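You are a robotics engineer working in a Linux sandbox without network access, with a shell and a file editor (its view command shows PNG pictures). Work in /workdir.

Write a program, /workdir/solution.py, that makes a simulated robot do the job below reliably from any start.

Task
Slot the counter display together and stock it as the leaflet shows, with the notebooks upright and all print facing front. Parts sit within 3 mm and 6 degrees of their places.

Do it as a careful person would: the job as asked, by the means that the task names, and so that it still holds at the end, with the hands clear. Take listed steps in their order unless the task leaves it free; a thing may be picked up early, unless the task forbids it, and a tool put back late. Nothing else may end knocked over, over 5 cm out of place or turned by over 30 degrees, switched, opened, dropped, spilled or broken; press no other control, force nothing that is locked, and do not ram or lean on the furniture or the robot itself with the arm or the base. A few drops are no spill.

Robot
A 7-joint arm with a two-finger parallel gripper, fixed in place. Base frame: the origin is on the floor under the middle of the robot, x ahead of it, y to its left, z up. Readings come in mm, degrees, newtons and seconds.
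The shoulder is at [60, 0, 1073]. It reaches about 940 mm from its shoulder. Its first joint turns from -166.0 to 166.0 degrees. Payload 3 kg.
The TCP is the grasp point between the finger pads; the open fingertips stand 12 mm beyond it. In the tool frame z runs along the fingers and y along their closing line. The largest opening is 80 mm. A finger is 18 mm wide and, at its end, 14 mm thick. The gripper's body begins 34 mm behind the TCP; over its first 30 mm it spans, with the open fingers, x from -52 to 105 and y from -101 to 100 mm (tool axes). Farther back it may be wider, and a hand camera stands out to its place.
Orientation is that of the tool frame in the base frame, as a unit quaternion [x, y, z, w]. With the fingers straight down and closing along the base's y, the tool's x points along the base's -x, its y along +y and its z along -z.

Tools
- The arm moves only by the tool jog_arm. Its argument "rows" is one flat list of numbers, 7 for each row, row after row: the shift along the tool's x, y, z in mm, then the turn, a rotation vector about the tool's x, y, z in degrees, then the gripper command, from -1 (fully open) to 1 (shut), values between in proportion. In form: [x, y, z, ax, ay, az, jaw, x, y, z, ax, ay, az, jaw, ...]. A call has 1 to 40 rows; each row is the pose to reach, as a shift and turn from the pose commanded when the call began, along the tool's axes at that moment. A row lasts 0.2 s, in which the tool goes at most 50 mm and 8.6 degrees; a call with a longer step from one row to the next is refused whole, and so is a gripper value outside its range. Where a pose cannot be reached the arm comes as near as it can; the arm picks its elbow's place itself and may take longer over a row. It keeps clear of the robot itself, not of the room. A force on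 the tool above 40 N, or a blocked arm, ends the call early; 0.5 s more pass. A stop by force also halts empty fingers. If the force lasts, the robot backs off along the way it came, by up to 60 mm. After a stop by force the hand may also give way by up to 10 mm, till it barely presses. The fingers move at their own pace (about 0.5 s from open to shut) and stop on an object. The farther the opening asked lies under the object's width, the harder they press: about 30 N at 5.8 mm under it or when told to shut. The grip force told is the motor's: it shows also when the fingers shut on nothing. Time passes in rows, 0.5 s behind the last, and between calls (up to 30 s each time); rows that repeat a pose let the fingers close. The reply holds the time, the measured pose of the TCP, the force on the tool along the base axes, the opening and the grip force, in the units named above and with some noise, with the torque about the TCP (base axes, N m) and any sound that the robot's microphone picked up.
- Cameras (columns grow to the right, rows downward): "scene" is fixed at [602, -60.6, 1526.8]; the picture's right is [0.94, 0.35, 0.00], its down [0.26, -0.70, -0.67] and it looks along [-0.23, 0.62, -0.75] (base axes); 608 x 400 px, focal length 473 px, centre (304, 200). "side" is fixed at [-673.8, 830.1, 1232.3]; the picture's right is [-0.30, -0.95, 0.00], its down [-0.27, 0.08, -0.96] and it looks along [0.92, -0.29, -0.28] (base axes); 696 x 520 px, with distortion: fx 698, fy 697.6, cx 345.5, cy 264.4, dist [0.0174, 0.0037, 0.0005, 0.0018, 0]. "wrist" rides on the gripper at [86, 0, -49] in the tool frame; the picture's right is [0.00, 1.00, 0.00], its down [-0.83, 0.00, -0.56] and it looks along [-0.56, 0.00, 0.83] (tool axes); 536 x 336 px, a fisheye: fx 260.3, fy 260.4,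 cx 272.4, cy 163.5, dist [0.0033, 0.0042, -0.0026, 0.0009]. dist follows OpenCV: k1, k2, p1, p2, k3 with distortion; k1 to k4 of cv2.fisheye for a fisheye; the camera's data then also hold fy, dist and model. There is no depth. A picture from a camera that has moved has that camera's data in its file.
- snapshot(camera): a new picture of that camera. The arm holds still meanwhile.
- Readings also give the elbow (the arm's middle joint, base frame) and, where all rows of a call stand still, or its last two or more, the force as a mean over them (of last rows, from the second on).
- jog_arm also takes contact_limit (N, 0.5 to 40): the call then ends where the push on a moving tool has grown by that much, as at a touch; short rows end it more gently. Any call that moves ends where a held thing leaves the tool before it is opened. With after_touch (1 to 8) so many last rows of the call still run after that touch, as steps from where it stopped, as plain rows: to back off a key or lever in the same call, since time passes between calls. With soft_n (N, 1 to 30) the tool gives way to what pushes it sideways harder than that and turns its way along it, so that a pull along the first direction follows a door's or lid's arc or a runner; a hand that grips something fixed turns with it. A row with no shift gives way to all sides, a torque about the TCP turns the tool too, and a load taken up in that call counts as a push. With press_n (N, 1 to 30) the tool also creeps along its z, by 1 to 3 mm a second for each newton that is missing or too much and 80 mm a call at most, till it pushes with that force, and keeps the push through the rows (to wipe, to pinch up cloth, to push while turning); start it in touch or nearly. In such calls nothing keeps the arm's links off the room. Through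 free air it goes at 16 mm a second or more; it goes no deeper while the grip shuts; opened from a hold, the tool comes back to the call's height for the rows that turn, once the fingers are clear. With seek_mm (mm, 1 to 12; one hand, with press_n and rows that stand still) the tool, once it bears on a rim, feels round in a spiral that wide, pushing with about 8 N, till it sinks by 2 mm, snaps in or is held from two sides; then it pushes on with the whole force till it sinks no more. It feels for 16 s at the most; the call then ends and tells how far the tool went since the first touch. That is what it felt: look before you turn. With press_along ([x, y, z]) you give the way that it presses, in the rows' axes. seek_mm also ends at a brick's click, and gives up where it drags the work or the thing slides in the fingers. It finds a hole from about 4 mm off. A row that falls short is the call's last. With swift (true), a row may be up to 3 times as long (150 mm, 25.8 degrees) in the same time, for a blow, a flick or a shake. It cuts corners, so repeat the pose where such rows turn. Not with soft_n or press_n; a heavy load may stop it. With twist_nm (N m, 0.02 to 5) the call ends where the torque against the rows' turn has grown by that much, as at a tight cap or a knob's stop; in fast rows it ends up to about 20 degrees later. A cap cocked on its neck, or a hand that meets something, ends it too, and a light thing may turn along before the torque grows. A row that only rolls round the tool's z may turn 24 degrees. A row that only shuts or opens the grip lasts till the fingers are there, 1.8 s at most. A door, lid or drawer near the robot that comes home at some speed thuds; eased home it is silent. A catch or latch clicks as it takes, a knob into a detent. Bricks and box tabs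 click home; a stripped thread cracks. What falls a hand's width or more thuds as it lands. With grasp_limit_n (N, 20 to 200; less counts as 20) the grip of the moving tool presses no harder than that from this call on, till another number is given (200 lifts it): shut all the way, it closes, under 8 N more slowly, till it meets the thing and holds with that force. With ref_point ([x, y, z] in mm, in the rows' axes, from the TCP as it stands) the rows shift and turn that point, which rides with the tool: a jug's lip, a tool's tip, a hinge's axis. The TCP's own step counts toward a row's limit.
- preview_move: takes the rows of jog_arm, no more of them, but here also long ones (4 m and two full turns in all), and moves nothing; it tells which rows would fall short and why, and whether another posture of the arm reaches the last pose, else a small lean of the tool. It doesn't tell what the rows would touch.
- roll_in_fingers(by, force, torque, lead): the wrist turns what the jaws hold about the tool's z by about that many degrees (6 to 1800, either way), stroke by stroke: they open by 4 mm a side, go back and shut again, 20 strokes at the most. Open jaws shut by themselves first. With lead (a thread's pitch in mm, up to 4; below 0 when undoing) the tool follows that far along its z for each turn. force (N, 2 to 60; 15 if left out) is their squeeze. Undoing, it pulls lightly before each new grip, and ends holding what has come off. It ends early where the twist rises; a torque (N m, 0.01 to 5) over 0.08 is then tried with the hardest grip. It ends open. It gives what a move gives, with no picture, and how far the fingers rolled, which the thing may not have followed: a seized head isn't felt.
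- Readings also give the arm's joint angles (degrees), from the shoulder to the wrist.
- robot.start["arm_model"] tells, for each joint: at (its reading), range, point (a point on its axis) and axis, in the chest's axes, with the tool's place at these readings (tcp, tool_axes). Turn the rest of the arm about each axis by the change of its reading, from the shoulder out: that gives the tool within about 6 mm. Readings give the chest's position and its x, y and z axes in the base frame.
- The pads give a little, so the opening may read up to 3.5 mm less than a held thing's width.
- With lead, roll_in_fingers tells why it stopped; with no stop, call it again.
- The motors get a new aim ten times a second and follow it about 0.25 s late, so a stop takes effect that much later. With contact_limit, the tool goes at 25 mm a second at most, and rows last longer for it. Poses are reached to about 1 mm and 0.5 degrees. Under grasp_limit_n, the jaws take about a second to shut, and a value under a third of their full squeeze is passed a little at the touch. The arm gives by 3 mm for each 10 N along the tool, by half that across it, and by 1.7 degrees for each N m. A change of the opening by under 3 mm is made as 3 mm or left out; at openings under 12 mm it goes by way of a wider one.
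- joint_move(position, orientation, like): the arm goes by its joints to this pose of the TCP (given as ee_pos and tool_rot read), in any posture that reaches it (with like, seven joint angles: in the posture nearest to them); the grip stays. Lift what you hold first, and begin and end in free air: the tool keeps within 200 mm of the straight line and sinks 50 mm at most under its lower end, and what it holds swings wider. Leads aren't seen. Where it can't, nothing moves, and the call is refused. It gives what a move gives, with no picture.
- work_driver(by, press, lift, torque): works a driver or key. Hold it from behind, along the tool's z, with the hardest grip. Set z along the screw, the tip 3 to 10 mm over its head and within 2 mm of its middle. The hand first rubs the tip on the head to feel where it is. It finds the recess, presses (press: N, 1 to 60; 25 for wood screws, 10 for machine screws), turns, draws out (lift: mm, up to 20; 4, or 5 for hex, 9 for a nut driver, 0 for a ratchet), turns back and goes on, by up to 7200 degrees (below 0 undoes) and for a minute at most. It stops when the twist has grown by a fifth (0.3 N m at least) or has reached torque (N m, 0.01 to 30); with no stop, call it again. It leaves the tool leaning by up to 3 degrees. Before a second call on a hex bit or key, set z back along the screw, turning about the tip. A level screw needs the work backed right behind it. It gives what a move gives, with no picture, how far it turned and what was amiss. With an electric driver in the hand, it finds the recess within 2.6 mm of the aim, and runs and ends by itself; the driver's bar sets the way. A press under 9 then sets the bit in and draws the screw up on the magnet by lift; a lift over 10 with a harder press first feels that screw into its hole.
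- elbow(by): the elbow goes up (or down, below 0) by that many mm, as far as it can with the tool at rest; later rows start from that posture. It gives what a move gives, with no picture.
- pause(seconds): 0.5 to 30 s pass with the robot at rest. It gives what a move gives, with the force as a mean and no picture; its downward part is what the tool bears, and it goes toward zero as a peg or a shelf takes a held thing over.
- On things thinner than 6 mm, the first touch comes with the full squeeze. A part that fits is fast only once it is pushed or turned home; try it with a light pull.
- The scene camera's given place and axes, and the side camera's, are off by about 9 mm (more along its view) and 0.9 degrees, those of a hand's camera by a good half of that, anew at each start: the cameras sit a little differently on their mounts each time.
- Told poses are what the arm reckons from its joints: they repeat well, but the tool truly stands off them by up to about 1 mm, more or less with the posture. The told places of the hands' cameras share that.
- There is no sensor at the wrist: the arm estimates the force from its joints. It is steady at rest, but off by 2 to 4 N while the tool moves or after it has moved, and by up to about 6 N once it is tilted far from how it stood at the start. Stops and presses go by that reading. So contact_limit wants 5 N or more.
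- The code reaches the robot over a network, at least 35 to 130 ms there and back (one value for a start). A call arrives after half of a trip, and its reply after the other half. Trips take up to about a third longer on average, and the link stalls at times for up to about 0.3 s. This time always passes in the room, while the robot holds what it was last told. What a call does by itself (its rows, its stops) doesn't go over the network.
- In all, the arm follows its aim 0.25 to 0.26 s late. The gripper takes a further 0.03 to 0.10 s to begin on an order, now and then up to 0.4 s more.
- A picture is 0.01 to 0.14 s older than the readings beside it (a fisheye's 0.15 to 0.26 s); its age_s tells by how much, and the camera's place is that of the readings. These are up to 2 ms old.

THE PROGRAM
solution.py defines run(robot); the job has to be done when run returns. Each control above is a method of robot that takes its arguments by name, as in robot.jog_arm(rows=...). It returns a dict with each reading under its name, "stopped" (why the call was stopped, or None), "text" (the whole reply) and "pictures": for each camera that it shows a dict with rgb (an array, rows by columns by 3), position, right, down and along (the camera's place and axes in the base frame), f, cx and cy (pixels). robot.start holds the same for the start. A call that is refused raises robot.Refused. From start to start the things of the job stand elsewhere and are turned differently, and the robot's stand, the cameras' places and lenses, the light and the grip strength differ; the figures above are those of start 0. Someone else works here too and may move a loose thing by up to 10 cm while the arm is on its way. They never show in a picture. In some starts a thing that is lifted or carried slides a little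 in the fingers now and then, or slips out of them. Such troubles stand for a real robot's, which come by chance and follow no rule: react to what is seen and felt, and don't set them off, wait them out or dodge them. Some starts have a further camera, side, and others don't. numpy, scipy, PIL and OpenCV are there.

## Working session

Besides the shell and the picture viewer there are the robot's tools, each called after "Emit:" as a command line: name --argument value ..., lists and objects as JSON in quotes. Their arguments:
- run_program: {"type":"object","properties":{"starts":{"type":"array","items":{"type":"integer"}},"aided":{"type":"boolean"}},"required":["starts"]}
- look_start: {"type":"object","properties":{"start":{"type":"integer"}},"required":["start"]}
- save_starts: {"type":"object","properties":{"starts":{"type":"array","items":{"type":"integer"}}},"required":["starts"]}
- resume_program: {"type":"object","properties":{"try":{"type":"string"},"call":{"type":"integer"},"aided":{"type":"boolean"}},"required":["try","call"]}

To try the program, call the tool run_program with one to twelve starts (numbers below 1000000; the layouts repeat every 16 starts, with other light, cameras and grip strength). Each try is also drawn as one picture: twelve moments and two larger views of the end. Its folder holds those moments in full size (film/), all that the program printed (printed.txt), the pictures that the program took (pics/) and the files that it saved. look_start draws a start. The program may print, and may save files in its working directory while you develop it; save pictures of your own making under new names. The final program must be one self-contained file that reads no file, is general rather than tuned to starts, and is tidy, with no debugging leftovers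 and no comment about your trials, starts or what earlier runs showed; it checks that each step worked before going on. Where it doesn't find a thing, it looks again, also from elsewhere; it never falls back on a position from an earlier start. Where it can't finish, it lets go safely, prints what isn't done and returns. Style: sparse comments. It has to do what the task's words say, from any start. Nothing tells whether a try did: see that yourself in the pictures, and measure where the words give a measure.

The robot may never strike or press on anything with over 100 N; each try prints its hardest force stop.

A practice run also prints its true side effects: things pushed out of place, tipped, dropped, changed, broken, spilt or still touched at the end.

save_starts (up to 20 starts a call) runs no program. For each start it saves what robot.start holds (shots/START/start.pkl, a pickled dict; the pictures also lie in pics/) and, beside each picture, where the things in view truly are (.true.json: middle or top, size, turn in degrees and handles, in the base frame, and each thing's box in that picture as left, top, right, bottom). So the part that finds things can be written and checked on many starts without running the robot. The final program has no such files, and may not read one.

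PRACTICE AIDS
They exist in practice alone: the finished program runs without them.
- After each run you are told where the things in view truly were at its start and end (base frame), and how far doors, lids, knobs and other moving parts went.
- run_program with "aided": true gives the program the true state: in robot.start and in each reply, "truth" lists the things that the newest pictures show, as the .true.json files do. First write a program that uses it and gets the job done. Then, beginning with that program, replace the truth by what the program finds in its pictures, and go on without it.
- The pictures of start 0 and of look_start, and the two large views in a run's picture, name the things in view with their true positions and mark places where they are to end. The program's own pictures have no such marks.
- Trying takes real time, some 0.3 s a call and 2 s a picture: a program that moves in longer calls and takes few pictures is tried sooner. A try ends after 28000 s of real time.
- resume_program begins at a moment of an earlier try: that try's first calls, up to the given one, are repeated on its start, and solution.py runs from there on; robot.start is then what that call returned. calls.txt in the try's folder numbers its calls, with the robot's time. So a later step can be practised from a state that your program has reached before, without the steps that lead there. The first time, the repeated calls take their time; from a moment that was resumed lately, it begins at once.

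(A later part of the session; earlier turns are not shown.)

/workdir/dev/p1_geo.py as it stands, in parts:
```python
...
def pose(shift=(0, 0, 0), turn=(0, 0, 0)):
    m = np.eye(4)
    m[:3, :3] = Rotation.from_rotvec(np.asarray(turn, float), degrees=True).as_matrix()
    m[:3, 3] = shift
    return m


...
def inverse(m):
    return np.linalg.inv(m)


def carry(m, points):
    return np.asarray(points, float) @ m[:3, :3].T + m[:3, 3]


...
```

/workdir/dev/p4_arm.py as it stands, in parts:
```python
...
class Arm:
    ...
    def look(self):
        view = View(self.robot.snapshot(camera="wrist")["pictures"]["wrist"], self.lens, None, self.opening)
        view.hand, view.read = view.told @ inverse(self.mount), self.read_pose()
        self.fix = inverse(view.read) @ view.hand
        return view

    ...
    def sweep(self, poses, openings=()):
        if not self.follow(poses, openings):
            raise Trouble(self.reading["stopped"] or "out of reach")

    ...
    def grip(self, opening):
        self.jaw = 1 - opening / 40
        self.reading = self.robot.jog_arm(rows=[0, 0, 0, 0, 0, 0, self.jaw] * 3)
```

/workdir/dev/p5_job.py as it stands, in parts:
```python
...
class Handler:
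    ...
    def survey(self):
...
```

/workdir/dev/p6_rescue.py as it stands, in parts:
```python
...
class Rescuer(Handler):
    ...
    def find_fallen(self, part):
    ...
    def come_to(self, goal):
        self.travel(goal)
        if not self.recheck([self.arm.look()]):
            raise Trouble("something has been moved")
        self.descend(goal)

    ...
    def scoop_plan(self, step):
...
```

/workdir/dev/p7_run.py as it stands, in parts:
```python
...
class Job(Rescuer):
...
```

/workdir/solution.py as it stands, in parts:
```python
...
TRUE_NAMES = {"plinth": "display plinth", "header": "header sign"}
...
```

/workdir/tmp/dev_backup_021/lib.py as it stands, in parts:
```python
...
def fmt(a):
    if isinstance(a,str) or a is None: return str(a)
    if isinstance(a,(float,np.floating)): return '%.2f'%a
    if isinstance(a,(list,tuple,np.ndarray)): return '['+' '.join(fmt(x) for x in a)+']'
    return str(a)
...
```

```bash
cd /workdir/dev; sed -n 250,470p p6_rescue.py; cat p7_run.py; cat hooks.txt; cat x7.txt; cat build.py
```

```text
    # ------------------------------------------------------------ taking it up and setting it down

    def take(self, part, hold):
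        if part.parent:
            return super().take(part, hold)
        arm = self.arm
        arm.grip(self.loose_opening(part, hold))
        self.come_to(part.world @ backed(part, hold))
        views = self.views + [arm.look()]
        before = part.local  #D
        settle(self.scene, views, part, fit_loose(self.scene, views, part, (2, 2, 2, 2, 2, 2), (3, 2, 1)))
        note("close", twist(inverse(before) @ part.local), fit_loose(self.scene, views[-1:], part, np.zeros(6), (1,)))  #D
        arm.move(part.world @ backed(part, hold), step=10)
        if not arm.feel(part.world @ hold, force=7, step=2) and np.linalg.norm((arm.pose - part.world @ hold)[:3, 3]) > 2:
            arm.move(part.world @ backed(part, hold), step=10)
            raise Trouble(f"the fingers met something at the {part.name}")
        self.close_on(part, hold)

    def homeward(self, part, turn=np.eye(4)):
        holder, rest = self.homes[part]
        if part is self.scene.header:
            return Step(part, holder, rest @ turn, 32, (0, 10), [])
        return Step(part, holder, rest @ turn, 16, (0, -4.4 - part.corners[:, 1].max()), [], "slot")

    def destinations(self, step):
        """Kinds of places for a part, the more useful first: for each, which holds suit it and the places."""
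        part = step.part

        def upright_in(stance):
            return lambda hold: abs(hold[1, 1]) > 0.9 and tilt_of(stance @ hold) < STEEPEST

        yield upright_in(np.eye(4)), lambda: [self.homeward(part, turn) for turn in (np.eye(4), HALF_TURN)] + [step] * (part is self.scene.header)
        for stance in stances(part)[:1]:
            yield upright_in(stance), lambda: (m for m in self.free_spots(part, stance) if self.supposing(part, m, self.choose, step)[0] > 3)
        for up in (1, -1):
            yield lambda hold: -up * hold[1, 2] > 0.9, lambda: self.edge_spots(step, up)
        for stance in stances(part)[1:]:
            yield upright_in(stance), lambda: self.free_spots(part, stance)

    def fits(self, part, hold, place):
        """Whether the hand can bring the part to a place, which is a step or a pose on the table."""
        if isinstance(place, Step):
            return self.place_clearance(place, hold) > 1.5
        place = shifted(place, z=self.overreach(place @ hold))
        return self.supposing(part, place, lambda: self.hold_clearance(part, hold, self.cloud(part, 0)) > 3 and self.way_free(part, hold))

    @staticmethod
    def overreach(hand):
        """How far the fingertips of a hand that points down would reach into the table."""
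        return max(TABLE + 0.6 + FINGERTIP - hand[2, 3], 0)

    def place_for(self, step, holds):
        """The first of the holds that suits the most useful kind of place, and such a place."""
        part = step.part
        for suits, places in self.destinations(step):
            usable = list(itertools.islice((h for h in holds if suits(h) and (part.parent or self.way_free(part, h))), 10))
            for place, hold in itertools.product(itertools.islice(places(), 12) if usable else (), usable):
                if self.fits(part, hold, place):
                    return hold, place

    def regrasp_plan(self, step):
        part, cloud, options = step.part, self.cloud(step.part, 0), []
        for hold in face_holds(part) + edge_holds(part):
            gap = self.hold_clearance(part, hold, cloud) if tilt_of(part.world @ hold) < STEEPEST else 0
            lever = np.linalg.norm((hold[:3, 3] - weight_centre(part))[::2])
            tilts = tilt_of(part.world @ hold) ** 2 + min(tilt_of(hold), 90) ** 2
            options += [(tilts / 2500 + lever / 100 - min(gap, 6) / 8 - hold[1, 2] * (hold[1, 3] - part.middle[1]) / 8, hold)] * int(gap > 1.5)
        plan = self.place_for(step, [hold for _, hold in sorted(options, key=lambda option: option[0])])
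        return plan and plan[:1]

    def regrasp(self, part, hold):
        self.take(part, hold)
        self.arm.move(shifted(self.arm.pose, z=self.lift_for(part)), step=8)

    def put_down(self, step):
        """Sets the held part down where it can be taken again."""
        arm, part = self.arm, step.part
        hold, place = self.place_for(step, [inverse(part.local)]) or (None, self.homeward(part))
        if isinstance(place, Step):
            return self.place(place)
        self.come_to(shifted(place @ hold, z=SLACK + 10))
        if width(part, hold) > 20:
            arm.feel(shifted(place @ hold, z=self.overreach(place @ hold) + 0.5), step=3)
        else:
            arm.sound(shifted(place @ hold, z=-5))
        note("down", twist(inverse(place) @ arm.pose @ part.local), arm.reading["wrist_force"])  #D
        arm.held = None
        arm.grip(self.loose_opening(part, hold))
        part.put(None, place)
        arm.move(arm.pose @ inverse(hold) @ backed(part, hold), step=8)

    # ------------------------------------------------------------ a part that lies flat

    def scoop_plan(self, step):
        part = step.part
        lying, cloud = inverse(self.scene.table[0]) @ part.world, self.cloud(part, 0) + (0, 0, 35)
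        overhang = carry(lying, grasp(0, part.slab[:, 2].max(), 1)[:3, 3])[1]
        if lying[1, 2] < 0.985 or lying[2, 3] > 10 or not 12 < overhang < 45:
            return None
        for roll, side in itertools.product((35, 28) if overhang > 19 else (28,), (1, -1)):
            way, openings, hold = scoop_way(part, roll, side)
            hands = [shifted(hand, z=35) for hand in way[:-10:4]]  # beyond the edge the hand may go below the table's top
            if (min(finger_clearance(hand, 80, cloud) for hand in hands) > 2 and way_clearance(hands, cloud, enough=3) > 3
                    and way_out(way[0], self.height(), self.cloud(part))[1] > 3):
                return way, openings, hold

    def scoop(self, part, way, openings, hold):
        arm = self.arm
        arm.grip(80)
        self.come_to(way[0])
        arm.look()
        note("scoop", arm.reading["joint angles"], arm.reading["elbow"], links(arm.pose)[2], radius(way[0][:3, 3]))  #D
        arm.sweep(way[1:], openings)
        arm.look()  #D
        part.put(None, way[-1] @ inverse(hold))
        self.close_on(part, hold)
        arm.move(shifted(arm.pose, z=self.lift_for(part)), step=8)

    def glides_freely(self, part, goal):
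        others, face = self.scene.others(part), outline_and_face(part, 400)[1]
        way = glide(part, part.world, goal, 8)[1:] + [goal]
        return not any(overlaps(others, carry(shifted(m, z=1.5), face)) for m in way[::-1])

    def slide_goals(self, step):
        """Where a lying part could be slid to: the table's edge, or else a place from which it can get further."""
        part, now = step.part, step.part.world
        up, centre, flat = np.sign(now[2, 1]), weight_centre(part), laid_flat(part, now)
        spots = self.edge_spots(step, up)

        def edge_goals():
            return (spot for spot in spots if self.glides_freely(part, spot))

        if abs((now - flat)[2, 3]) < 3 and abs(now[2, 1]) > 0.99:
            yield from edge_goals()
        base = min(self.scene.bases[:3], key=lambda base: np.linalg.norm(base.world[:3, 3] - carry(now, centre)))
        for distance, turn in itertools.product((30, 60, 90, 130, 180, 240), range(0, 360, 30)):
            shift = distance * (base.world @ standing(0, 0, 0, turn))[:3, 0]
            goal = shifted(flat, *shift)
            if not self.glides_freely(part, goal):
                goal = shifted(now, *shift)
                x, y, _ = np.abs(carry(inverse(base.world) @ goal, centre))
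                if base is self.scene.plinth or turn % 180 or max(x, y) > 98 or not self.glides_freely(part, goal):
                    continue
            if table_margin(self.scene.table, carry(goal, centre)) > 35 and self.supposing(
                    part, goal, lambda: self.regrasp_plan(step) or goal[2, 3] < TABLE + 9 and any(True for _ in edge_goals())):
                yield goal

    def slide_plan(self, step):
        part, cloud = step.part, self.cloud(step.part, 0)
        holds = [(hold, opening) for hold, opening in press_holds(part) if clearance(part.world @ hold, cloud) > 2]
        for goal in itertools.islice(self.slide_goals(step) if holds else (), 12):
            way = glide(part, part.world, goal, 30) + [goal]
            for hold, opening in holds:
                hands = [m @ hold for m in way]
                if (table_margin(self.scene.table, carry(goal @ hold, (0, 0, FINGERTIP))) > 4 and way_clearance(hands, cloud, enough=2) > 2
                        and min(finger_clearance(shifted(hand, z=3), opening, cloud) for hand in hands) > 1
                        and all(way_out(shifted(hand, z=20), self.height(), cloud)[1] > 1 for hand in (hands[0], hands[-1]))):
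                    return hold, opening, goal

    def slide(self, part, hold, opening, goal):
        """Drags a lying part along under the fingertips."""
        arm, start = self.arm, part.world
        arm.grip(opening)
        self.come_to(shifted(start @ hold, z=20))
        arm.look()
        arm.feel(shifted(start @ hold, z=1), step=3)
        way = [m @ hold for m in glide(part, start, goal, 2 if abs((goal - start)[2, 3]) > 5 else 4)]
        for stretch in [way[:1] * 6] + [way[k:k + 25] for k in range(0, len(way), 25)]:
            here = arm.pose
            if not arm.follow([shifted(hand, z=(here - hand)[2, 3]) for hand in stretch], press_n=6, press_along=(-here[2, :3]).tolist()):
                break
            note("slid", arm.reading["ee_pos"], arm.reading["wrist_force"])  #D
        part.put(None, arm.pose @ inverse(hold))
        arm.move(shifted(arm.pose, z=20), step=6)

    # ------------------------------------------------------------ the rescue

    def is_ready(self, step):
        """Whether a fallen part can be taken as usual; one that stands in a groove counts as its holder's again."""
        part = step.part
        if tilt_of(part.world @ DOWN) > 40:
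            return False
        for holder, y, turn in itertools.product(self.scene.bases[1:3], GROOVES, (np.eye(4), HALF_TURN)):
            local = inverse(holder.world) @ part.world
            seat = standing(local[0, 3], y, 8) @ turn
            off = twist(inverse(seat) @ local)
            if abs(local[0, 3]) < 100 and np.abs(off[:3]).max() < 3 and np.abs(off[3:]).max() < 6:
                part.put(holder, seat)
                part.local = local
                return True
        return self.choose(step)[0] > 1.5

    def tactic(self, step):
        """What to do next with a fallen part, and the plan for that. What has been tried often comes last."""
        unjam(self.scene, step.part)
        planners = {self.scoop: self.scoop_plan, self.regrasp: self.regrasp_plan, self.slide: self.slide_plan}
        for action in sorted(planners, key=lambda action: self.tried.count((step, action)) // 3):
            plan = planners[action](step)
            if plan:
                return action, plan
        raise Lost(f"the {step.part.name} has fallen where the fingers cannot take it")

    def rescue(self, step):
        """Brings a part that is held badly, or has fallen, to where it can be taken as usual."""
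        part = step.part
        while sum(other is step for other, _ in self.tried) < 12:
            if self.arm.held:
                self.put_down(step)
            self.find_fallen(part)
            if self.is_ready(step):
                note("plan", "ready", part.parent and part.parent.name, part.world[2, :3])  #D
                return
            if not self.tried:
                self.survey_edge()
            action, plan = self.tactic(step)
            note("plan", action.__name__, part.world[2, :3], carry(part.world, part.middle), twist(plan[0]) if action != self.scoop else "")  #D
            self.tried.append((step, action))
            action(part, *plan)
        raise Lost(f"the {part.name} does not stand up")


# ---------------------------------------------------------------- the job

class Job(Rescuer):
    def retry(self, action, *arguments):
        for tries_left in range(7, -1, -1):
            try:
                return action(*arguments)
            except Trouble as trouble:
                note("trouble", str(trouble))  #D
                if not tries_left:
                    raise

    def install(self, step):
        scene, part = self.scene, step.part
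        note("=====", part.name, self.arm.reading["t"])  #D
        if self.arm.held or part.parent is None:
            self.rescue(step)
        if part is scene.boards[2] and part.parent and part.local[1, 3] > 0 and abs(part.local[0, 3]) < 70:
            self.draw_out(step)
        self.transfer(step)
        if not self.is_seated(step):
            note("trouble", "not seated")  #D
        self.done.append(part)

    def put_holders_back(self):
        for holder, where in self.dragged.items():
            if holder is not self.scene.plinth and np.linalg.norm((holder.local - where)[:3, 3]) > 30:
                self.retry(self.drag, holder, where)

    def run(self):
        try:
            self.survey()
            for step in self.steps:
                self.retry(self.install, step)
            self.put_holders_back()
        except (Trouble, Lost) as trouble:
            print("Stopped:", trouble)
        self.rise()
        missing = [step.part.name for step in self.steps if step.part not in self.done]
        if missing:
            print("Not done:", ", ".join(missing))


def run(robot):
    Job(robot).run()


# ================================================================ dev hooks
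import pickle, time


def fmt(a):
    if isinstance(a, str) or a is None: return str(a)
    if isinstance(a, (float, np.floating)): return '%.2f' % a
    if isinstance(a, (list, tuple, np.ndarray)): return '[' + ' '.join(fmt(x) for x in a) + ']'
    return str(a)


class Stop(Exception): pass


NOTES, SHOTS, STATE = [], [], {}
LOUD = ("=====", "trouble", "slide", "end", "stop!", "plan")


def note(*a):
    line = ' '.join(map(fmt, a))
    NOTES.append(line)
    if a[0] in LOUD and a[0] != "=====": print(STATE.get('part', ''), line)
    if a[0] == "=====": STATE['part'] = a[1]


TRUE_NAMES = {"plinth": "display plinth", "header": "header sign"}


def truth_check(job, truth):
    T = truth['things'] if isinstance(truth, dict) else truth
    out = []
    for b in job.scene.known():
        name = TRUE_NAMES.get(b.name, "display notebook" if "notebook" in b.name else b.name)
        mine = [t for t in T if t['name'] == name]
        if not mine or b.name == "leaflet" or b.parent is job.scene.hand and job.scene.hand.local is None: continue
        mid = (b.corners.min(0) + b.corners.max(0)) / 2
        if "notebook" in b.name: mid[0] = 0
        c = carry(b.world, mid)
        t = min(mine, key=lambda t: np.linalg.norm(t['centre'] - c))
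        d = (t['centre'] - c) @ b.world[:3, :3]
        if len(mine) < (4 if "notebook" in name else 2 if "side" in name else 1) and np.linalg.norm(d) > 40: continue
        key = id(b)
        if np.linalg.norm(d - STATE.get(key, 0)) > 2.5:
            STATE[key] = d
            out.append('%s off %s tilt %s' % (b.name, fmt(d.round(1)), t.get('tilt')))
    if out: note("TRUTH", len(SHOTS) - 1, '; '.join(out))


class Spy:
    def __init__(self, robot):
        self._r, self.start, self.Refused, self.n = robot, robot.start, robot.Refused, 0

    def __getattr__(self, name):
        f = getattr(self._r, name)

        def call(**k):
            r = f(**k)
            self.n += 1
            self.last = r
            if 'heard' in r['text']: note("heard", self.n, [l for l in r['text'].split('\n') if 'heard' in l])
            return r
        return call


_look, _run = Arm.look, run


def look(self):
    view = _look(self)
    job, r = STATE['job'], self.robot.last
    job.scene.set_hand(view.hand, view.opening)
    bodies = job.scene.bases + job.scene.parts + [job.scene.hand]
    pic = dict(r['pictures']['wrist'])
    pic['rgb'] = cv2.imencode('.png', pic['rgb'])[1]
    SHOTS.append(dict(last_held=self.last_held, mount=self.mount, table=job.scene.table, done=[bodies.index(b) for b in job.done], dragged={bodies.index(b): m for b, m in job.dragged.items()}, jaw=self.jaw, pic=pic, hand=view.hand, opening=view.opening, lens=self.lens.local, truth=r.get('truth'), call=self.robot.n,
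                      state=[(bodies.index(b.parent) if b.parent else None, b.local, b.rest) for b in bodies], reading={k: v for k, v in self.reading.items() if k not in ('pictures', 'truth', 'text')}))
    note("look", len(SHOTS) - 1, "call", self.robot.n, "t", self.reading['t'], view.hand[:3, 3])
    if r.get('truth') and STATE.get('part'): truth_check(job, r['truth'])
    return view


Arm.look = look


def run(robot):
    job = STATE['job'] = Job(Spy(robot))
    t = time.time()
    try:
        job.run()
    finally:
        note("end", job.robot.n, "calls", len(SHOTS), "pictures", job.arm.reading['t'], "s; real", time.time() - t, "cpu", time.process_time())
        open('notes.txt', 'w').write('\n'.join(NOTES) + '\n')
        pickle.dump(SHOTS, open('shots.pkl', 'wb'))
X_PARTS = {5: 2, 9: 0, 15: 3, 4: 6, 13: 5, 10: 10, 1: 1, 14: 7}


def x_truth(self, part):
    T = self.robot.snapshot(camera="wrist")["truth"]
    T = T['things'] if isinstance(T, dict) else T
    name = "display notebook" if "notebook" in part.name else TRUE_NAMES.get(part.name, part.name)
    c = carry(part.world, part.middle)
    m = sorted((t for t in T if t['name'] == name), key=lambda t: np.linalg.norm(t['centre'] - c))
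    return (m[0]['centre'] - c, m[0]['tilt'], m[0]['yaw']) if m else None


def x_run(self):
    self.survey()
    arm, sc = self.arm, self.scene
    part = sc.parts[X_PARTS[x_layout(sc)]]
    step = {s.part: s for s in self.steps}[part]
    note("=====", part.name, arm.reading["t"])
    H = part.corners[:, 2].max()
    cloud = self.cloud(part)
    allp = np.vstack([carry(b.world, b.skin) for b in sc.others(part)])
    best = (-99, None)
    hold = max(step.grasps, key=lambda h: self.pick_clearance(part, h))
    for az, r, yaw in itertools.product(np.arange(-45, 46, 3) + bearing(sc.plinth.local[:3, 3]), range(400, 680, 25), range(0, 360, 20)):
        m = standing(*polar(az, r, TABLE), yaw)
        lo, hi = np.array([part.corners[:, 0].min(), -20, -99]), np.array([part.corners[:, 0].max(), H + 20, 400])
        g = min(box_distance(carry(inverse(m), allp[::3]), lo, hi), table_margin(sc.table, carry(m, list(itertools.product((lo[0], hi[0]), (lo[1], hi[1]), [0])))).min())
        if g > best[0]:
            g = min(g, clearance(m @ pose(turn=(-15, 0, 0)) @ hold, cloud))
            if g > best[0] and in_reach(m @ grasp(0, 12, 1, H - 25)) and in_reach(m @ pose(turn=(-15, 0, 0)) @ hold): best = (g, m)
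    m = best[1]
    self.take(part, hold)
    arm.move(shifted(arm.pose, z=self.lift_for(part)), step=8)
    goal = m @ pose((0, 0, 1), (-15, 0, 0)) @ inverse(part.local)
    self.travel(shifted(goal, z=40))
    arm.move(shifted(goal, z=40), step=25)
    arm.feel(goal, step=3)
    arm.last_held = arm.pose @ part.local
    arm.held = None
    part.put(None, None)
    arm.grip(60)
    arm.move(shifted(arm.pose, z=60), step=10)
    try:
        self.retry(self.rescue, step)
        note("end", "rescued", x_truth(self, part))
    except (Trouble, Lost) as t:
        note("trouble", str(t))


Job.run = x_run
import sys,os,re
D=os.path.dirname(os.path.abspath(__file__))
s=''.join(open(D+'/'+f).read() for f in sorted(os.listdir(D)) if re.match(r'p\d_.*\.py$',f))
if sys.argv[1:]==['final']:
    s=''.join(l for l in s.splitlines(True) if not l.rstrip().endswith('#D'))
else:
    s+=open(D+'/hooks.txt').read()
    for f in sys.argv[1:]: s+='\n'+open(D+'/'+f).read()
compile(s,'solution.py','exec')
open('/workdir/solution.py','w').write(s); print(len(s.splitlines()),'lines')
```

```bash
cd /workdir/dev; cat p3_loose.py; cat mkres.py; cat layouts.txt | head -30; ls /workdir /workdir/runs 2>/dev/null | tail -50
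```

```text
# ---------------------------------------------------------------- finding a fallen part

NEIGHBOURS = (0, 0), (1, 0), (-1, 0), (0, 1), (0, -1)
FLIPS = (0, 0, 0), (180, 0, 0), (0, 180, 0), (0, 0, 180)


def tone_of(colours):
    return np.log((np.asarray(colours) + 8) / (np.array(COLOURS["table"]) + 8)) @ TONE.T


def resemblance(tone, centre, darker, lighter):
    away, hue = tone - centre, centre * (0, 1, 1)
    away[..., 0] -= away[..., 0].clip(darker, lighter)
    away -= ((away * hue).sum(-1) / ((hue * hue).sum(-1) + 1e-6)).clip(-0.25, 0.3)[..., None] * hue
    spread = np.array([0.2, 0.06, 0.045]) + np.array([0, 0.1, 0.1]) * np.linalg.norm(hue, axis=-1, keepdims=True)
    return np.exp(-0.5 * ((away / spread) ** 2).sum(-1))


def table_votes(views, points):
    """How much more the points look like the table than like something else."""
    return sum(view.sample(uv, likenesses(view)["table"] - 0.5) * view.inside(uv) for view in views for uv in [view.project(points)])


def fit_edge(views, edge, stages):
    """Moves a frame, with y outwards, onto the table's edge."""
    line = np.outer(np.arange(-500, 501, 10), (1, 0, 0))
    for shift, turn, half in stages:
        frames = [edge @ standing(0, y, 0, yaw) for y in np.linspace(-shift, shift, 31) for yaw in np.linspace(-turn, turn, 31)]
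        inner, outer = (table_votes(views, np.array([carry(frame, line + (0, y, 0)) for frame in frames])) for y in (-half, half))
        edge = frames[(inner - outer).sum(1).argmax()]
    return edge


def table_top(scene, views):
    """A frame on the table's front edge, and in it the least and greatest x and y of what the views show of the table."""
    ticks = np.arange(-1100, 1101, 8.0)
    grid = np.dstack([*np.meshgrid(ticks, ticks), np.full((len(ticks),) * 2, TABLE)])
    top = cv2.morphologyEx((table_votes(views, grid) > 0.4).astype(np.uint8), cv2.MORPH_OPEN, np.ones((5, 5)))
    taken = np.any([(np.abs(carry(inverse(b.world), grid)) < b.corners.max(0)).all(-1) for b in scene.bases[:3]], 0)
    _, labels = cv2.connectedComponents(cv2.dilate(top | taken, np.ones((7, 7))))
    seen = grid[np.isin(labels, labels[taken]) & (top | taken > 0)]
    lines = ConvexHull(seen[:, :2]).equations
    distances = lines @ np.r_[SHOULDER[:2], 1]
    out = lines[distances.argmax(), :2]
    edge = standing(*SHOULDER[:2] - distances.max() * out, TABLE, np.degrees(np.arctan2(-out[0], out[1])))
    edge = fit_edge(views, edge, ((90, 15, 6), (9, 1.5, 3)))
    x, y, _ = carry(inverse(edge), seen).T
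    return edge, (x[y < 0].min(), y.min()), (x[y < 0].max(), 0)


def table_margin(table, points):
    """How far inside the table's edges the points are."""
    edge, lo, hi = table
    local = carry(inverse(edge), points)[..., :2]
    return np.minimum(local - lo, hi - local).min(-1)


class Clues:
    """What a view shows that the known things do not explain: patches of a part's colour, and edges."""

    def __init__(self, scene, view, part):
        scene.set_hand(view.hand, view.opening)
        self.view, self.eye = view, view.camera[:3, 3]
        height, width = view.image.shape[:2]
        uv = np.stack(np.meshgrid(np.arange(0.5, width, 2), np.arange(0.5, height, 2)), -1)
        rays, known = view.rays(uv), scene.known()
        depth, owner, material, normal = (a.reshape(uv.shape[:2] + a.shape[1:]) for a in cast(known, self.eye, rays.reshape(-1, 3)))
        full, washed = tones(view)
        tone = view.sample(uv, full)
        off_table = (owner < 0) & (table_margin(scene.table, self.eye + depth[..., None] * rays) < 0)
        unknown = off_table | (material == MATERIALS.index("paper")) | ~view.inside(uv)

        expected = np.zeros_like(tone)
        surface = material + 100 * (owner + 1) + 10000 * np.rint(normal + 1) @ (1, 3, 9)
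        for label in np.unique(surface):
            mine = surface == label
            usual = tone_of(PALETTE[material[mine][0]])
            alike = mine & ~unknown & (resemblance(tone, usual, -1.0, 0.3) > 0.3) if mine.sum() > 150 else mine & False
            expected[mine] = np.median(tone[alike], 0) if alike.sum() > 100 else usual - (0.3 * (normal[mine][0, 2] < 0.5), 0, 0)
        usual = np.max([resemblance(tone, np.roll(expected, shift, (0, 1)), -0.5, 0.25) for shift in NEIGHBOURS], 0)
        own = part.colour
        like = resemblance(tone, tone_of(COLOURS[own]), -1.2 if own == "face" else -0.6, 0.2)
        colour = np.log((like + 0.12) / (np.where(unknown, like, usual) + 0.12)) / 2

        dx, dy = (cv2.Sobel(full * (1, 2.5, 2.5), cv2.CV_64F, *d, scale=1 / 8) for d in ((1, 0), (0, 1)))
        xx, yy, xy = (dx * dx).sum(2), (dy * dy).sum(2), (dx * dy).sum(2)
        strength = np.sqrt(xx + yy) + 1e-6
        edge = np.dstack([strength ** 2, xx - yy, 2 * xy]) / strength[..., None] ** 2 * ((strength - 0.03) / 0.07).clip(0, 1)[..., None]
        explained = np.max([(surface != np.roll(surface, shift, (0, 1))) | (np.abs(depth - np.roll(depth, shift, (0, 1))) > 12)
                            for shift in NEIGHBOURS], 0)
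        edge = view.sample(uv, cv2.blur(edge, (2, 2)).astype(np.float32)) * (~unknown * (1 - 0.8 * explained))[..., None]
        self.maps = np.dstack([colour, edge[..., 1:]]).astype(np.float32)
        self.depth = depth.astype(np.float32)
        self.blur(0.5)

    def blur(self, sigma):
        maps = self.maps.copy()
        maps[..., 0] = np.maximum(maps[..., 0], maps[..., 0] / max(sigma, 1) ** 2)
        self.soft = np.dstack([cv2.GaussianBlur(maps, (0, 0), sigma) * np.float32([1, *[max(sigma, 1)] * 2]), self.depth])

    def read(self, points):
        """The picture places of points, and the clues there; none where a point is hidden."""
        uv = self.view.project(points)
        values = cv2.remap(self.soft, (uv.astype(np.float32) - 0.5) / 2, None, cv2.INTER_LINEAR)
        return uv, values[..., :3] * (np.linalg.norm(points - self.eye, axis=-1) < values[..., 3] + 6)[..., None]


def outline_and_face(part, count=64):
    """Points round a part's outline and over its face, in its middle plane."""
    solids = part.solids[:1] if part.colour == "orange" else part.solids
    mask, y = np.zeros((300, 260), np.uint8), np.mean([s.corners[:, 1].mean() for s in solids])
    for solid in solids:
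        cv2.fillConvexPoly(mask, cv2.convexHull(np.rint(solid.corners[:, ::2] + (130, 20)).astype(np.int32)), 1)
    mask = cv2.morphologyEx(mask, cv2.MORPH_CLOSE, np.ones((7, 7)))
    ring = cv2.findContours(mask, cv2.RETR_EXTERNAL, cv2.CHAIN_APPROX_NONE)[0][0][:, 0]
    lo, size = ring.min(0), np.ptp(ring, axis=0)
    cells = np.rint(size / np.sqrt(mask.sum() / count)).astype(int)
    face = lo + (np.argwhere(np.ones(cells)) + 0.5) / cells * size
    face = face[mask[tuple(face.astype(int).T[::-1])] > 0]
    return [np.insert(p - (130.0, 20), 1, y, axis=1) for p in (ring[np.arange(count) * len(ring) // count], face)]


def pose_scores(clues, outline, face, turns, places):
    points = np.vstack([outline, face]) @ turns.transpose(0, 2, 1) + places[:, None]
    n, score = len(outline), -0.15 * (TABLE - points[..., 2].min(1)).clip(0)
    for clue in clues:
        uv, values = clue.read(points)
        along = np.roll(uv[:, :n], 1, 1) - np.roll(uv[:, :n], -1, 1)
        length = np.linalg.norm(along, axis=2)
        x, y = along.transpose(2, 0, 1) / (length + 1e-6)
        edges = (((y * y - x * x) * values[:, :n, 1] - 2 * x * y * values[:, :n, 2]) * length).sum(1) / (length.sum(1) + 60)
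        facing = np.abs((turns[:, :, 1] * unit(points.mean(1) - clue.eye)).sum(1))
        score += (facing + 0.1) * values[:, n:, 0].mean(1) + edges * (0.4 + 0.6 * facing.clip(0, 0.3) / 0.3)
    return score / len(clues)


def likely_poses(clues, part, last, count=5):
    """Lets many guessed poses climb towards the clues, and gives the best that differ."""
    outline, face = outline_and_face(part)
    middle, rng = face.mean(0), np.random.default_rng(0)
    outline, face = outline - middle, face - middle
    for clue in clues:
        clue.blur(2)
    spots = rng.uniform((-260, -260, 0), (260, 260, 150), (200, 200, 3)) + (*last[:2, 3], TABLE)
    values = np.mean([clue.read(spots)[1] for clue in clues], 0).reshape(-1, 3)
    chance = np.exp(18 * values[:, 0].clip(None, 0.35))
    places = spots.reshape(-1, 3)[rng.choice(len(chance), 6000, p=chance / chance.sum())]
    angles = rng.uniform(0, 360, (len(places), 3))
    angles[:, 1:] = np.where(rng.random((len(places), 2)) < 0.7, angles[:, 1:] // 90 * 90, angles[:, 1:])
    turns = Rotation.from_euler("ZXY", angles, degrees=True).as_matrix()
    turns[:1000] = last[:3, :3] @ Rotation.from_euler("z", rng.normal(0, 12, (1000, 1)), degrees=True).as_matrix()
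    places[:500] = rng.normal(carry(last, middle), 15, (500, 3)) * (1, 1, 0) + np.outer(TABLE + middle[2] + rng.uniform(0, 40, 500), (0, 0, 1))
    for keep, sigma, stride, rounds in ((6000, 4, 14, 1), (1500, 4, 12, 14), (400, 2.5, 7, 30), (120, 1.3, 4, 60), (40, 0.7, 2, 80)):
        for clue in clues:
            clue.blur(sigma)
        turns, places = turns[:keep], places[:keep]
        score = pose_scores(clues, outline, face, turns, places)
        for _ in range(rounds):
            step = rng.normal(0, stride, (keep, 6)) * (rng.random((keep, 6)) < 0.5)
            flips = np.array(FLIPS)[rng.choice(4, keep, p=(0.88, 0.04, 0.04, 0.04))]
            new_turns = turns @ Rotation.from_rotvec(0.8 * step[:, 3:] + flips, degrees=True).as_matrix()
            new_places = places + (turns @ step[:, :3, None])[..., 0]
            new_score = pose_scores(clues, outline, face, new_turns, new_places)
            better = new_score > score
            turns[better], places[better], score[better] = new_turns[better], new_places[better], new_score[better]
        order = np.argsort(-score)
        turns, places, score = turns[order], places[order], score[order]
    found = []
    for turn, place, value in zip(turns, places, score):
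        m = pose(place - turn @ middle)
        m[:3, :3] = turn
        if all(np.linalg.norm(place - carry(other, middle)) > 10 or abs(turn[:, 1] @ other[:3, 1]) < 0.98 for _, other in found):
            found.append((value, m))
    return [m for _, m in found[:count]]


def label_contrast(scene, views, book):
    """How much paler than the cover a notebook is where the labels at its foot should be."""
    paler, contrast = unit(tone_of(COLOURS["paper"]) - tone_of(COLOURS[book.colour])) * (1, 2.5, 2.5), []
    for view, (side, label, cover) in itertools.product(views, ((-1, (14, 20, 26, 32), (-24, -16, -8, 0)), (1, (-6, 0, 4, 10), (-26, -20, 24, 30)))):
        points, eye = carry(book.world, [(x, side * 4.2, z) for x in label + cover for z in (10, 12.5, 15)]), view.camera[:3, 3]
        scene.set_hand(view.hand, view.opening)
        distance, uv = np.linalg.norm(points - eye, axis=1), view.project(points)
        if (cast(scene.known(), eye, unit(points - eye))[0] > distance - 0.5).all() and view.inside(uv).all():
            paleness = (tone_of(view.sample(uv[None])[0]) @ paler).reshape(2, -1).mean(1)
            contrast.append((paleness[0] - paleness[1], abs(unit(points[0] - eye) @ book.world[:3, 1])))
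    return sum(c * w for c, w in contrast) / (sum(w for _, w in contrast) + 0.1)


def fit_loose(scene, views, part, freedom=(6, 6, 6, 5, 5, 5), windows=(5, 3, 2, 1)):
    sets = refine(scene, views, {part: freedom}, windows, part.middle)
    return np.average([edges.support() for edges in sets], weights=[edges.weight.sum() + 1 for edges in sets])


def settle(scene, views, part, support):
    """Levels a part that seems to lie or stand squarely, if the views agree."""
    free, up = part.local, part.local[2, :3]
    axis = np.eye(3)[np.abs(up).argmax()] * np.sign(up[np.abs(up).argmax()])
    if up @ axis < 0.985 or part is scene.header:
        return
    nudge(part, (0, 0, 0, *np.degrees(np.cross(axis, up))), part.middle)
    height = carry(part.local, part.corners)[:, 2].min() - TABLE
    part.local = shifted(part.local, z=-height * (height < 4))
    upward = np.abs(axis)
    if fit_loose(scene, views, part, (*(3 - 3 * upward * (height < 4)), *(3 * upward)), (2, 1, 1)) < support - 0.04 - 0.1 * (height < 4):
        part.local = free


def find_loose(scene, views, part, last):
    """Searches the views for a part that has fallen from the pose last; tells whether it was found."""
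    part.put(None, None)
    outline, face = outline_and_face(part)
    clues, fits = [Clues(scene, view, part) for view in views], []
    for guess in likely_poses(clues, part, last):
        for flip in FLIPS:
            part.local = guess
            nudge(part, (0, 0, 0, *flip), (outline.min(0) + outline.max(0)) / 2)
            support = fit_loose(scene, views, part)
            score = pose_scores(clues, outline, face, part.local[None, :3, :3], part.local[None, :3, 3])[0]
            labels = label_contrast(scene, views, part) if part in scene.notebooks else 0
            turned = np.linalg.norm(twist(inverse(last) @ part.local)[3:])
            note("fit", support, score, labels, turned, part.local[2, :3])  #D
            fits.append((support + score / 2 + np.clip(labels, -0.4, 0.4) / 2 - turned / 5000, support, part.local))
        value, support, part.local = max(fits, key=lambda fit: fit[0])
        if value > 1.2 and support > 0.7:
            break
    if value < 0.65 or support < 0.55:
        part.local = None
        return False
    settle(scene, views, part, support)
    note("loose", value, support, part.local[2, :3], carry(part.local, part.middle))  #D
    return True
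# mkres.py RUN SHOT : writes resume.txt, which restores the program's state at that picture; prints the call to resume at
from lib import *
import base64
s=dict(shots(sys.argv[1])[int(sys.argv[2])]); [s.pop(k) for k in ('pic','truth')]
def plain(o):
    if isinstance(o,np.ndarray): return ('A',o.tolist())
    if isinstance(o,dict): return {k:plain(v) for k,v in o.items()}
    if isinstance(o,(list,tuple)): return [plain(v) for v in o]
    return float(o) if isinstance(o,np.floating) else o
s.pop('reading')
open('resume.txt','w').write('''
def x_unplain(o):
    if isinstance(o, tuple): return np.array(o[1])
    if isinstance(o, dict): return {k: x_unplain(v) for k, v in o.items()}
    return [x_unplain(v) for v in o] if isinstance(o, list) else o
X_STATE = x_unplain(%r)


def x_arm_init(self, robot):
    self.robot, self.reading = robot, robot.start
    self.lens, self.fix, self.jaw = Lens(), np.eye(4), X_STATE['jaw']
    self.held = self.last_held = None
    self.mount, self.lens.local = X_STATE['mount'], X_STATE['lens']


def x_restore(self):
    sc = self.scene
    B = sc.bases + sc.parts + [sc.hand]
    for b, (p, l, r) in zip(B, X_STATE['state']):
        b.parent, b.local, b.rest = None if p is None else B[p], l, r
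        if b.parent is sc.hand: self.arm.held = b
    sc.table, self.done = X_STATE['table'], [B[k] for k in X_STATE['done']]
    self.dragged = {B[k]: m for k, m in X_STATE['dragged'].items()}
    self.steps = [s for s in self.steps if s.part not in self.done]
    self.views = [self.arm.look()]
    self.arm.last_held = X_STATE.get('last_held')


Arm.__init__, Job.survey = x_arm_init, x_restore
'''%plain(s))
print('resume at call',s['call']-1)
X_LAYOUTS = {0: [444, 518, 591, 333, 304, 705], 1: [445, 382, 602, 190, 194, 632], 2: [665, 170, 646, -126, 701, 427], 3: [556, 526, 723, 299, 314, 723], 4: [351, 519, 613, 314, 150, 719], 5: [433, 453, 579, 188, 169, 689], 6: [436, 551, 630, 375, 228, 765], 7: [449, 465, 636, 320, 245, 713], 8: [316, 532, 414, 318, 121, 716], 9: [332, 399, 584, 232, 128, 635], 10: [381, 419, 590, 220, 217, 654], 11: [460, 564, 729, 288, 207, 703], 12: [556, 563, 691, 229, 304, 688], 13: [375, 469, 624, 278, 181, 741], 14: [321, 446, 501, 275, 191, 698], 15: [347, 525, 502, 347, 133, 792]}


def x_layout(sc):
    here = np.ravel([b.local[:2, 3] for b in sc.bases[:3]])
    return min(X_LAYOUTS, key=lambda k: np.linalg.norm(here - X_LAYOUTS[k]))
014_start1005
014_start16
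014_start18
014_start24
014_start28
014_start30
014_start35
014_start38
014_start41
015_start10
015_start1005
015_start16
015_start18
015_start23
015_start24
015_start27
015_start28
015_start30
015_start35
015_start38
015_start41
016_start1
016_start14
016_start15
016_start4
016_start5
016_start9
017_start15
017_start5
017_start9
018_start1
018_start10
018_start14
018_start15
018_start3
018_start5
018_start6
018_start9
019_start15
019_start5
019_start6
019_start9
020_start5
021_start5
022_start10
022_start13
022_start15
022_start4
022_start5
022_start9
```

```bash
cd /workdir/dev; ls /workdir; grep -n -v -E "^(track|fit|elbow|way|travel)" /workdir/runs/022_start15/notes.txt 2>/dev/null | tail -40 | cut -c1-220; cat lib.py | head -60
```

```text
dev
pics
runs
shots
solution.py
start0
tmp
261:ee_pos: [111.2, 558.8, 1045.8]
262:tool_rot: [0.997, -0.016, 0.071, -0.001]
263:look 80 call 304 t 696.40 [111.95 559.57 1045.86]
265:ee_pos: [28.1, 621.4, 1045.0]
266:tool_rot: [0.715, 0.696, 0.05, -0.047]
267:wr
268:look 81 call 308 t 702.00 [28.42 621.89 1044.79]
271:expected 0.45 [-2.72 17.83 -31.52 -3.86 3.05 1.63]
276:loose 1.90 0.96 [0.00 -1.00 0.00] [43.00 577.81 742.00]
277:plan regrasp [0.00 -1.00 0.00] [43.00 577.81 742.00] [6.46 -10.80 37.00 0.00 127.28 127.28]
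280:ee_pos: [38.3, 582.2, 1074.8]
281:tool_rot: [0.925, -0.379, -0.001, 0.002]
282:
283:look 82 call 313 t 722.10 [38.54 582.90 1074.97]
284:TRUTH 82 medium cross board off [-0.60 0.00 0.60] tilt 90
286:look 83 call 315 t 726.30 [39.55 582.91 766.29]
287:close [0.22 -0.00 -0.13 -0.00 0.09 -0.00] 0.98
288:taken [0.03 -0.12 -0.12 -0.22 0.01 -0.13] 24.80 [70.00 40.30 20.40 116.40 -28.90 28.00 -23.60]
290:look 84 call 322 t 741.40 [10.89 555.70 807.59]
292:down [0.17 -1.14 0.18 -0.20 0.25 0.07] [0.60 1.40 -0.70]
294:ee_pos: [-69.5, 535.3, 1045.5]
295:tool_rot: [-0.089, 0.993, -0.008, -0.071
296:look 85 call 330 t 757.90 [-69.27 535.94 1045.59]
297:look 86 call 333 t 762.70 [20.56 476.13 1044.45]
298:look 87 call 336 t 767.70 [100.48 550.50 1045.84]
299:look 88 call 339 t 772.40 [14.66 611.52 1044.38]
302:expected 0.82 [0.08 -0.50 0.40 0.50 0.23 -0.00]
303:plan scoop [-0.00 -1.00 0.00] [14.02 551.02 742.00] 
306:ee_pos: [-9.6, 527.0, 1074.9]
307:tool_rot: [0.879, -0.368, 0.115, -0.28]
308:w
309:look 89 call 344 t 782.60 [-8.80 527.72 1074.99]
312:look 90 call 346 t 786.80 [-10.12 527.21 791.18]
313:scoop [91.30 27.10 8.70 129.90 -89.60 31.30 46.60] [43.00 216.00 1317.00] [19.84 210.92 1319.64] 532.56
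314:look 91 call 349 t 796.90 [14.98 552.22 794.19]
315:TRUTH 91 medium cross board off [-0.60 0.00 -37.40] tilt 90
316:missed 0.00
317:trouble the medium cross board was missed
318:trouble the medium cross board does not stand up
319:end 351 calls 92 pictures 799.80 s; real 706.39 cpu 126.99
import pickle,os,sys,time
D=os.path.dirname(os.path.abspath(__file__))
for f in sorted(os.listdir(D)):
    if f[0]=='p' and f[1].isdigit() and f.endswith('.py'): exec(compile(open(D+'/'+f).read(),f,'exec'))
np.set_printoptions(precision=2,suppress=True,linewidth=200)
def load(d): return pickle.load(open('/workdir/runs/'+d+'/log.pkl','rb'))
def things(l):
    T=l['truth']; return T['things'] if isinstance(T,dict) else T
def hand_of(l):
    m=np.eye(4); m[:3,:3]=Rotation.from_quat(l['q']).as_matrix(); m[:3,3]=l['p']; return m
def set_truth(sc,T):
    for t in T:
        c=t['centre']; P=standing(c[0],c[1],TABLE,t['yaw'])
        if t['name']=='display plinth': sc.plinth.local=P
        if t['name']=='divider': sc.book_holder.local=P@standing(0,35,0)
        if t['name']=='medium cross board': sc.board_holder.local=P@standing(0,35,0)
def draw(view,e,sc=3,crop=None,found=True):
    im=cv2.resize(view.image.astype(np.uint8)[...,::-1],None,fx=sc,fy=sc,interpolation=cv2.INTER_CUBIC)
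    if e is not None:
        f,s=e.match(1.0); sh=e.shifts()
        for uv,n,a,b,c in zip(e.uv,e.normal,f,s,sh):
            p=(uv+n*c+.5)*sc-.5
            col=(0,255,0) if b>.25 and abs(a-c)<.9 else (0,0,255)
            cv2.circle(im,(int(p[0]*16),int(p[1]*16)),16,col,-1,cv2.LINE_AA,4)
    im=im[::-1,::-1]
    if crop: im=im[crop[1]*sc:crop[3]*sc,crop[0]*sc:crop[2]*sc]
    return np.ascontiguousarray(im)
def montage(ims,cols,name='/workdir/tmp/a.png'):
    h=max(i.shape[0] for i in ims); w=max(i.shape[1] for i in ims)
    ims=[np.pad(i,((0,h-i.shape[0]),(0,w-i.shape[1]),(0,0))) for i in ims]
    while len(ims)%cols: ims.append(ims[0]*0)
    cv2.imwrite(name,np.vstack([np.hstack(ims[i:i+cols]) for i in range(0,len(ims),cols)]))
def unproject(v,uv):
    q=(uv-v.centre)/v.focal; r=np.linalg.norm(q,axis=1)+1e-9; a=r.copy()
    for _ in range(4): a=r/np.polyval(list(v.dist[::-1])+[1],a**2)
    return np.c_[q/r[:,None]*np.sin(a)[:,None],np.cos(a)]@v.camera[:3,:3].T
RUNS=[d for d in sorted(os.listdir('/workdir/runs')) if d[:3] in('006','007') and os.path.exists('/workdir/runs/'+d+'/log.pkl')]
DEBUG=True
def fmt(a):
    if isinstance(a,str) or a is None: return str(a)
    if isinstance(a,(float,np.floating)): return '%.2f'%a
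    if isinstance(a,(list,tuple,np.ndarray)): return '['+' '.join(fmt(x) for x in a)+']'
    return str(a)
def note(*a):
    if DEBUG: print(*map(fmt,a))
_S={}
def shots(run):
    import glob
    if run not in _S: _S[run]=pickle.load(open(glob.glob('/workdir/runs/'+run+'*/shots.pkl')[0] if '_' not in run else '/workdir/runs/'+run+'/shots.pkl','rb'))
    return _S[run]
def replay(run,i,sc=None,lens=None):
    s=shots(run)[i]; sc=sc or Scene(); L=lens or Lens(); L.local=s['lens'].copy()
    pic=dict(s['pic']); pic['rgb']=cv2.imdecode(pic['rgb'],1)
    B=sc.bases+sc.parts+[sc.hand]
    for b,(p,l,*r) in zip(B,s['state']): b.parent=None if p is None else B[p]; b.local=l; b.rest=r[0] if r else b.rest
    v=View(pic,L,s['hand'],s['opening']); v.truth=s['truth']; sc.set_hand(v.hand,v.opening)
    return sc,v
def true_off(sc,v,b):
    T=v.truth['things'] if isinstance(v.truth,dict) else v.truth
    name={"plinth":"display plinth","header":"header sign"}.get(b.name,"display notebook" if "notebook" in b.name else b.name)
```

```bash
cd /workdir/dev; cp -r /workdir/dev /workdir/tmp/dev_backup_022; grep -n -E "^(look|plan|scoop|trouble|missed)" /workdir/runs/022_start15/notes.txt | sed -n 30,50p | cut -c1-160; python mkres.py 022_start15 88
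cat > x8.txt <<'EOF'
def x_truth(self, part, cam="wrist"):
    T = self.robot.snapshot(camera=cam)["truth"]
    T = T['things'] if isinstance(T, dict) else T
    name = "display notebook" if "notebook" in part.name else TRUE_NAMES.get(part.name, part.name)
    c = carry(part.world, part.middle)
    m = sorted((t for t in T if t['name'] == name), key=lambda t: np.linalg.norm(t['centre'] - c))
    return (carry(inverse(self.scene.table[0]), m[0]['centre']), m[0]['tilt'], m[0]['yaw']) if m else None


def x_run(self):
    self.survey()
    arm, sc = self.arm, self.scene
    part = next(p for p in sc.parts if p.parent is None)
    step = {s.part: s for s in self.steps}[part]
    if part.local is None:
        self.find_fallen(part)
    E = inverse(sc.table[0])
    print("start", fmt(x_truth(self, part)), fmt(carry(E @ part.world, part.middle)))
    way, openings, hold = self.scoop_plan(step)
    arm.grip(80)
    self.come_to(way[0])
    arm.look()
    n = len(way) - 10
    k = 1
    for j in list(range(12, n, 3)) + [n]:
        arm.sweep(way[k:j]); k = j
        s = np.sign(arm.pose[2, 1])
        print(j, "ledge", fmt(carry(E @ arm.pose, (0, -40 * s, -6))), "truth", fmt(x_truth(self, part)), fmt(arm.reading["wrist_force"]))
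    for j in range(0, 10, 2):
        arm.sweep(way[n + j:n + j + 2], openings[j:j + 2])
        print(j, "ledge", fmt(carry(E @ arm.pose, (0, -arm.opening / 2 * s, -6))), arm.opening, "truth", fmt(x_truth(self, part)))


Job.run = x_run
EOF
python build.py resume.txt x8.txt
```

```text
74:look 26 call 99 t 246.50 [512.96 -29.54 1045.12]
79:look 27 call 103 t 252.10 [569.96 58.59 1045.42]
82:plan regrasp [0.00 -1.00 0.00] [519.24 68.79 742.00] [6.46 -10.80 37.00 0.00 127.28 127.28]
88:look 28 call 108 t 264.60 [513.56 72.12 1074.47]
91:look 29 call 110 t 268.70 [512.54 72.16 767.43]
95:look 30 call 117 t 289.40 [8.82 554.72 897.51]
98:look 31 call 124 t 306.20 [-69.54 536.37 1044.65]
99:look 32 call 127 t 311.10 [21.23 477.02 1044.18]
100:look 33 call 130 t 316.10 [99.62 550.06 1044.11]
101:look 34 call 133 t 321.00 [14.10 611.41 1045.37]
105:plan scoop [-0.00 -1.00 0.00] [14.69 550.89 742.00] 
107:look 35 call 137 t 329.00 [-7.63 528.53 1075.13]
110:look 36 call 139 t 333.10 [-8.75 527.67 791.03]
111:scoop [73.00 30.00 27.50 129.90 -94.50 39.40 46.20] [87.90 222.90 1310.10] [20.31 211.24 1319.44] 532.30
112:look 37 call 142 t 343.30 [15.93 552.30 793.61]
114:missed 0.00
115:trouble the medium cross board was missed
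119:look 38 call 148 t 355.10 [-56.91 551.25 1044.67]
120:look 39 call 151 t 360.10 [31.92 488.10 1044.64]
121:look 40 call 154 t 365.00 [111.76 560.93 1045.65]
126:look 41 call 158 t 370.60 [29.42 624.06 1044.67]
resume at call 338
2315 lines
```

```bash
cd /workdir/dev; python mkres.py 022_start15 36; sed -i 's/    self.come_to(way\[0\])\n    arm.look()//' x8.txt; python build.py resume.txt x8.txt
```

```text
resume at call 138
2315 lines
```

Emit:
resume_program --try "022_start15" --call 138 --aided true

```text
start 15: the program ran to its end; ended at 364 s after 34 calls; force stops 0; side effects: none; picture: runs/023_start15/film.png
truly, at the start (base frame, mm): display plinth middle [347.0, 524.0, 766.0], turned -139.0 degrees; side board middle [395.0, 344.0, 807.0], turned -57.0 degrees; side board middle [459.0, 247.0, 807.0], turned -57.0 degrees; low cross board middle [73.0, 724.0, 772.0], turned -42.0 degrees; medium cross board middle [110.0, 765.0, 785.0], turned -42.0 degrees; tall cross board middle [150.0, 810.0, 798.0], turned -42.0 degrees; divider middle [473.0, 326.0, 800.0], turned -57.0 degrees; display notebook middle [609.0, 347.0, 811.0], turned -57.0 degrees; display notebook middle [492.0, 406.0, 811.0], turned -57.0 degrees; display notebook middle [554.0, 311.0, 811.0], turned -57.0 degrees; display notebook middle [546.0, 442.0, 811.0], turned -57.0 degrees; header sign middle [191.0, 855.0, 870.0], turned -42.0 degrees; book holder middle [502.0, 345.0, 752.0], turned -57.0 degrees
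truly, at the end (base frame, mm): display plinth middle [347.0, 524.0, 766.0], turned -139.0 degrees; side board middle [395.0, 344.0, 807.0], turned -57.0 degrees; side board middle [459.0, 247.0, 807.0], turned -57.0 degrees; low cross board middle [73.0, 724.0, 772.0], turned -42.0 degrees; medium cross board middle [34.0, 569.0, 742.0], turned 135.0 degrees; tall cross board middle [150.0, 810.0, 798.0], turned -42.0 degrees; divider middle [473.0, 326.0, 800.0], turned -57.0 degrees; display notebook middle [609.0, 347.0, 811.0], turned -57.0 degrees; display notebook middle [492.0, 406.0, 811.0], turned -57.0 degrees; display notebook middle [554.0, 311.0, 811.0], turned -57.0 degrees; display notebook middle [546.0, 442.0, 811.0], turned -57.0 degrees; header sign middle [191.0, 855.0, 870.0], turned -42.0 degrees; board holder middle [134.0, 791.0, 760.0], turned -42.0 degrees
start [[420.72 -12.61 2.00] 90 135.00] [421.58 -13.02 2.00]
12 ledge [421.44 22.82 -3.63] truth [[420.72 -12.61 2.00] 90 135.00] [0.10 2.80 -0.80]
15 ledge [421.70 19.76 3.64] truth [[420.72 -12.61 4.00] 88 135.00] [0.70 2.10 -2.30]
18 ledge [421.59 18.94 12.60] truth [[420.72 -14.02 8.00] 80 135.00] [0.30 2.40 -2.20]
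21 ledge [422.08 16.32 21.70] truth [[421.43 -16.14 13.00] 73 135.00] [1.00 2.90 -1.50]
24 ledge [421.36 13.17 31.05] truth [[421.43 -18.97 17.00] 65 135.00] [0.80 1.40 -0.60]
27 ledge [421.53 8.12 38.91] truth [[420.72 -25.33 20.00] 60 135.00] [0.90 2.00 -1.90]
30 ledge [421.37 1.48 47.06] truth [[420.71 -39.48 2.00] 90 135.00] [0.60 2.20 -1.70]
33 ledge [421.46 -4.94 53.04] truth [[420.71 -39.48 2.00] 90 135.00] [0.20 2.70 -1.80]
0 ledge [422.03 -4.68 53.94] 67.2 truth [[420.71 -39.48 2.00] 90 135.00]
2 ledge [421.72 -4.43 53.14] 55.3 truth [[420.71 -39.48 2.00] 90 135.00]
4 ledge [421.17 -4.30 53.39] 43.0 truth [[420.71 -39.48 2.00] 90 135.00]
6 ledge [422.21 -4.39 53.61] 30.1 truth [[420.71 -39.48 2.00] 90 135.00]
8 ledge [421.24 -4.19 52.85] 18.2 truth [[420.71 -39.48 2.00] 90 135.00]
 end 34 calls 3 pictures 363.90 s; real 26.92 cpu 1.38
```

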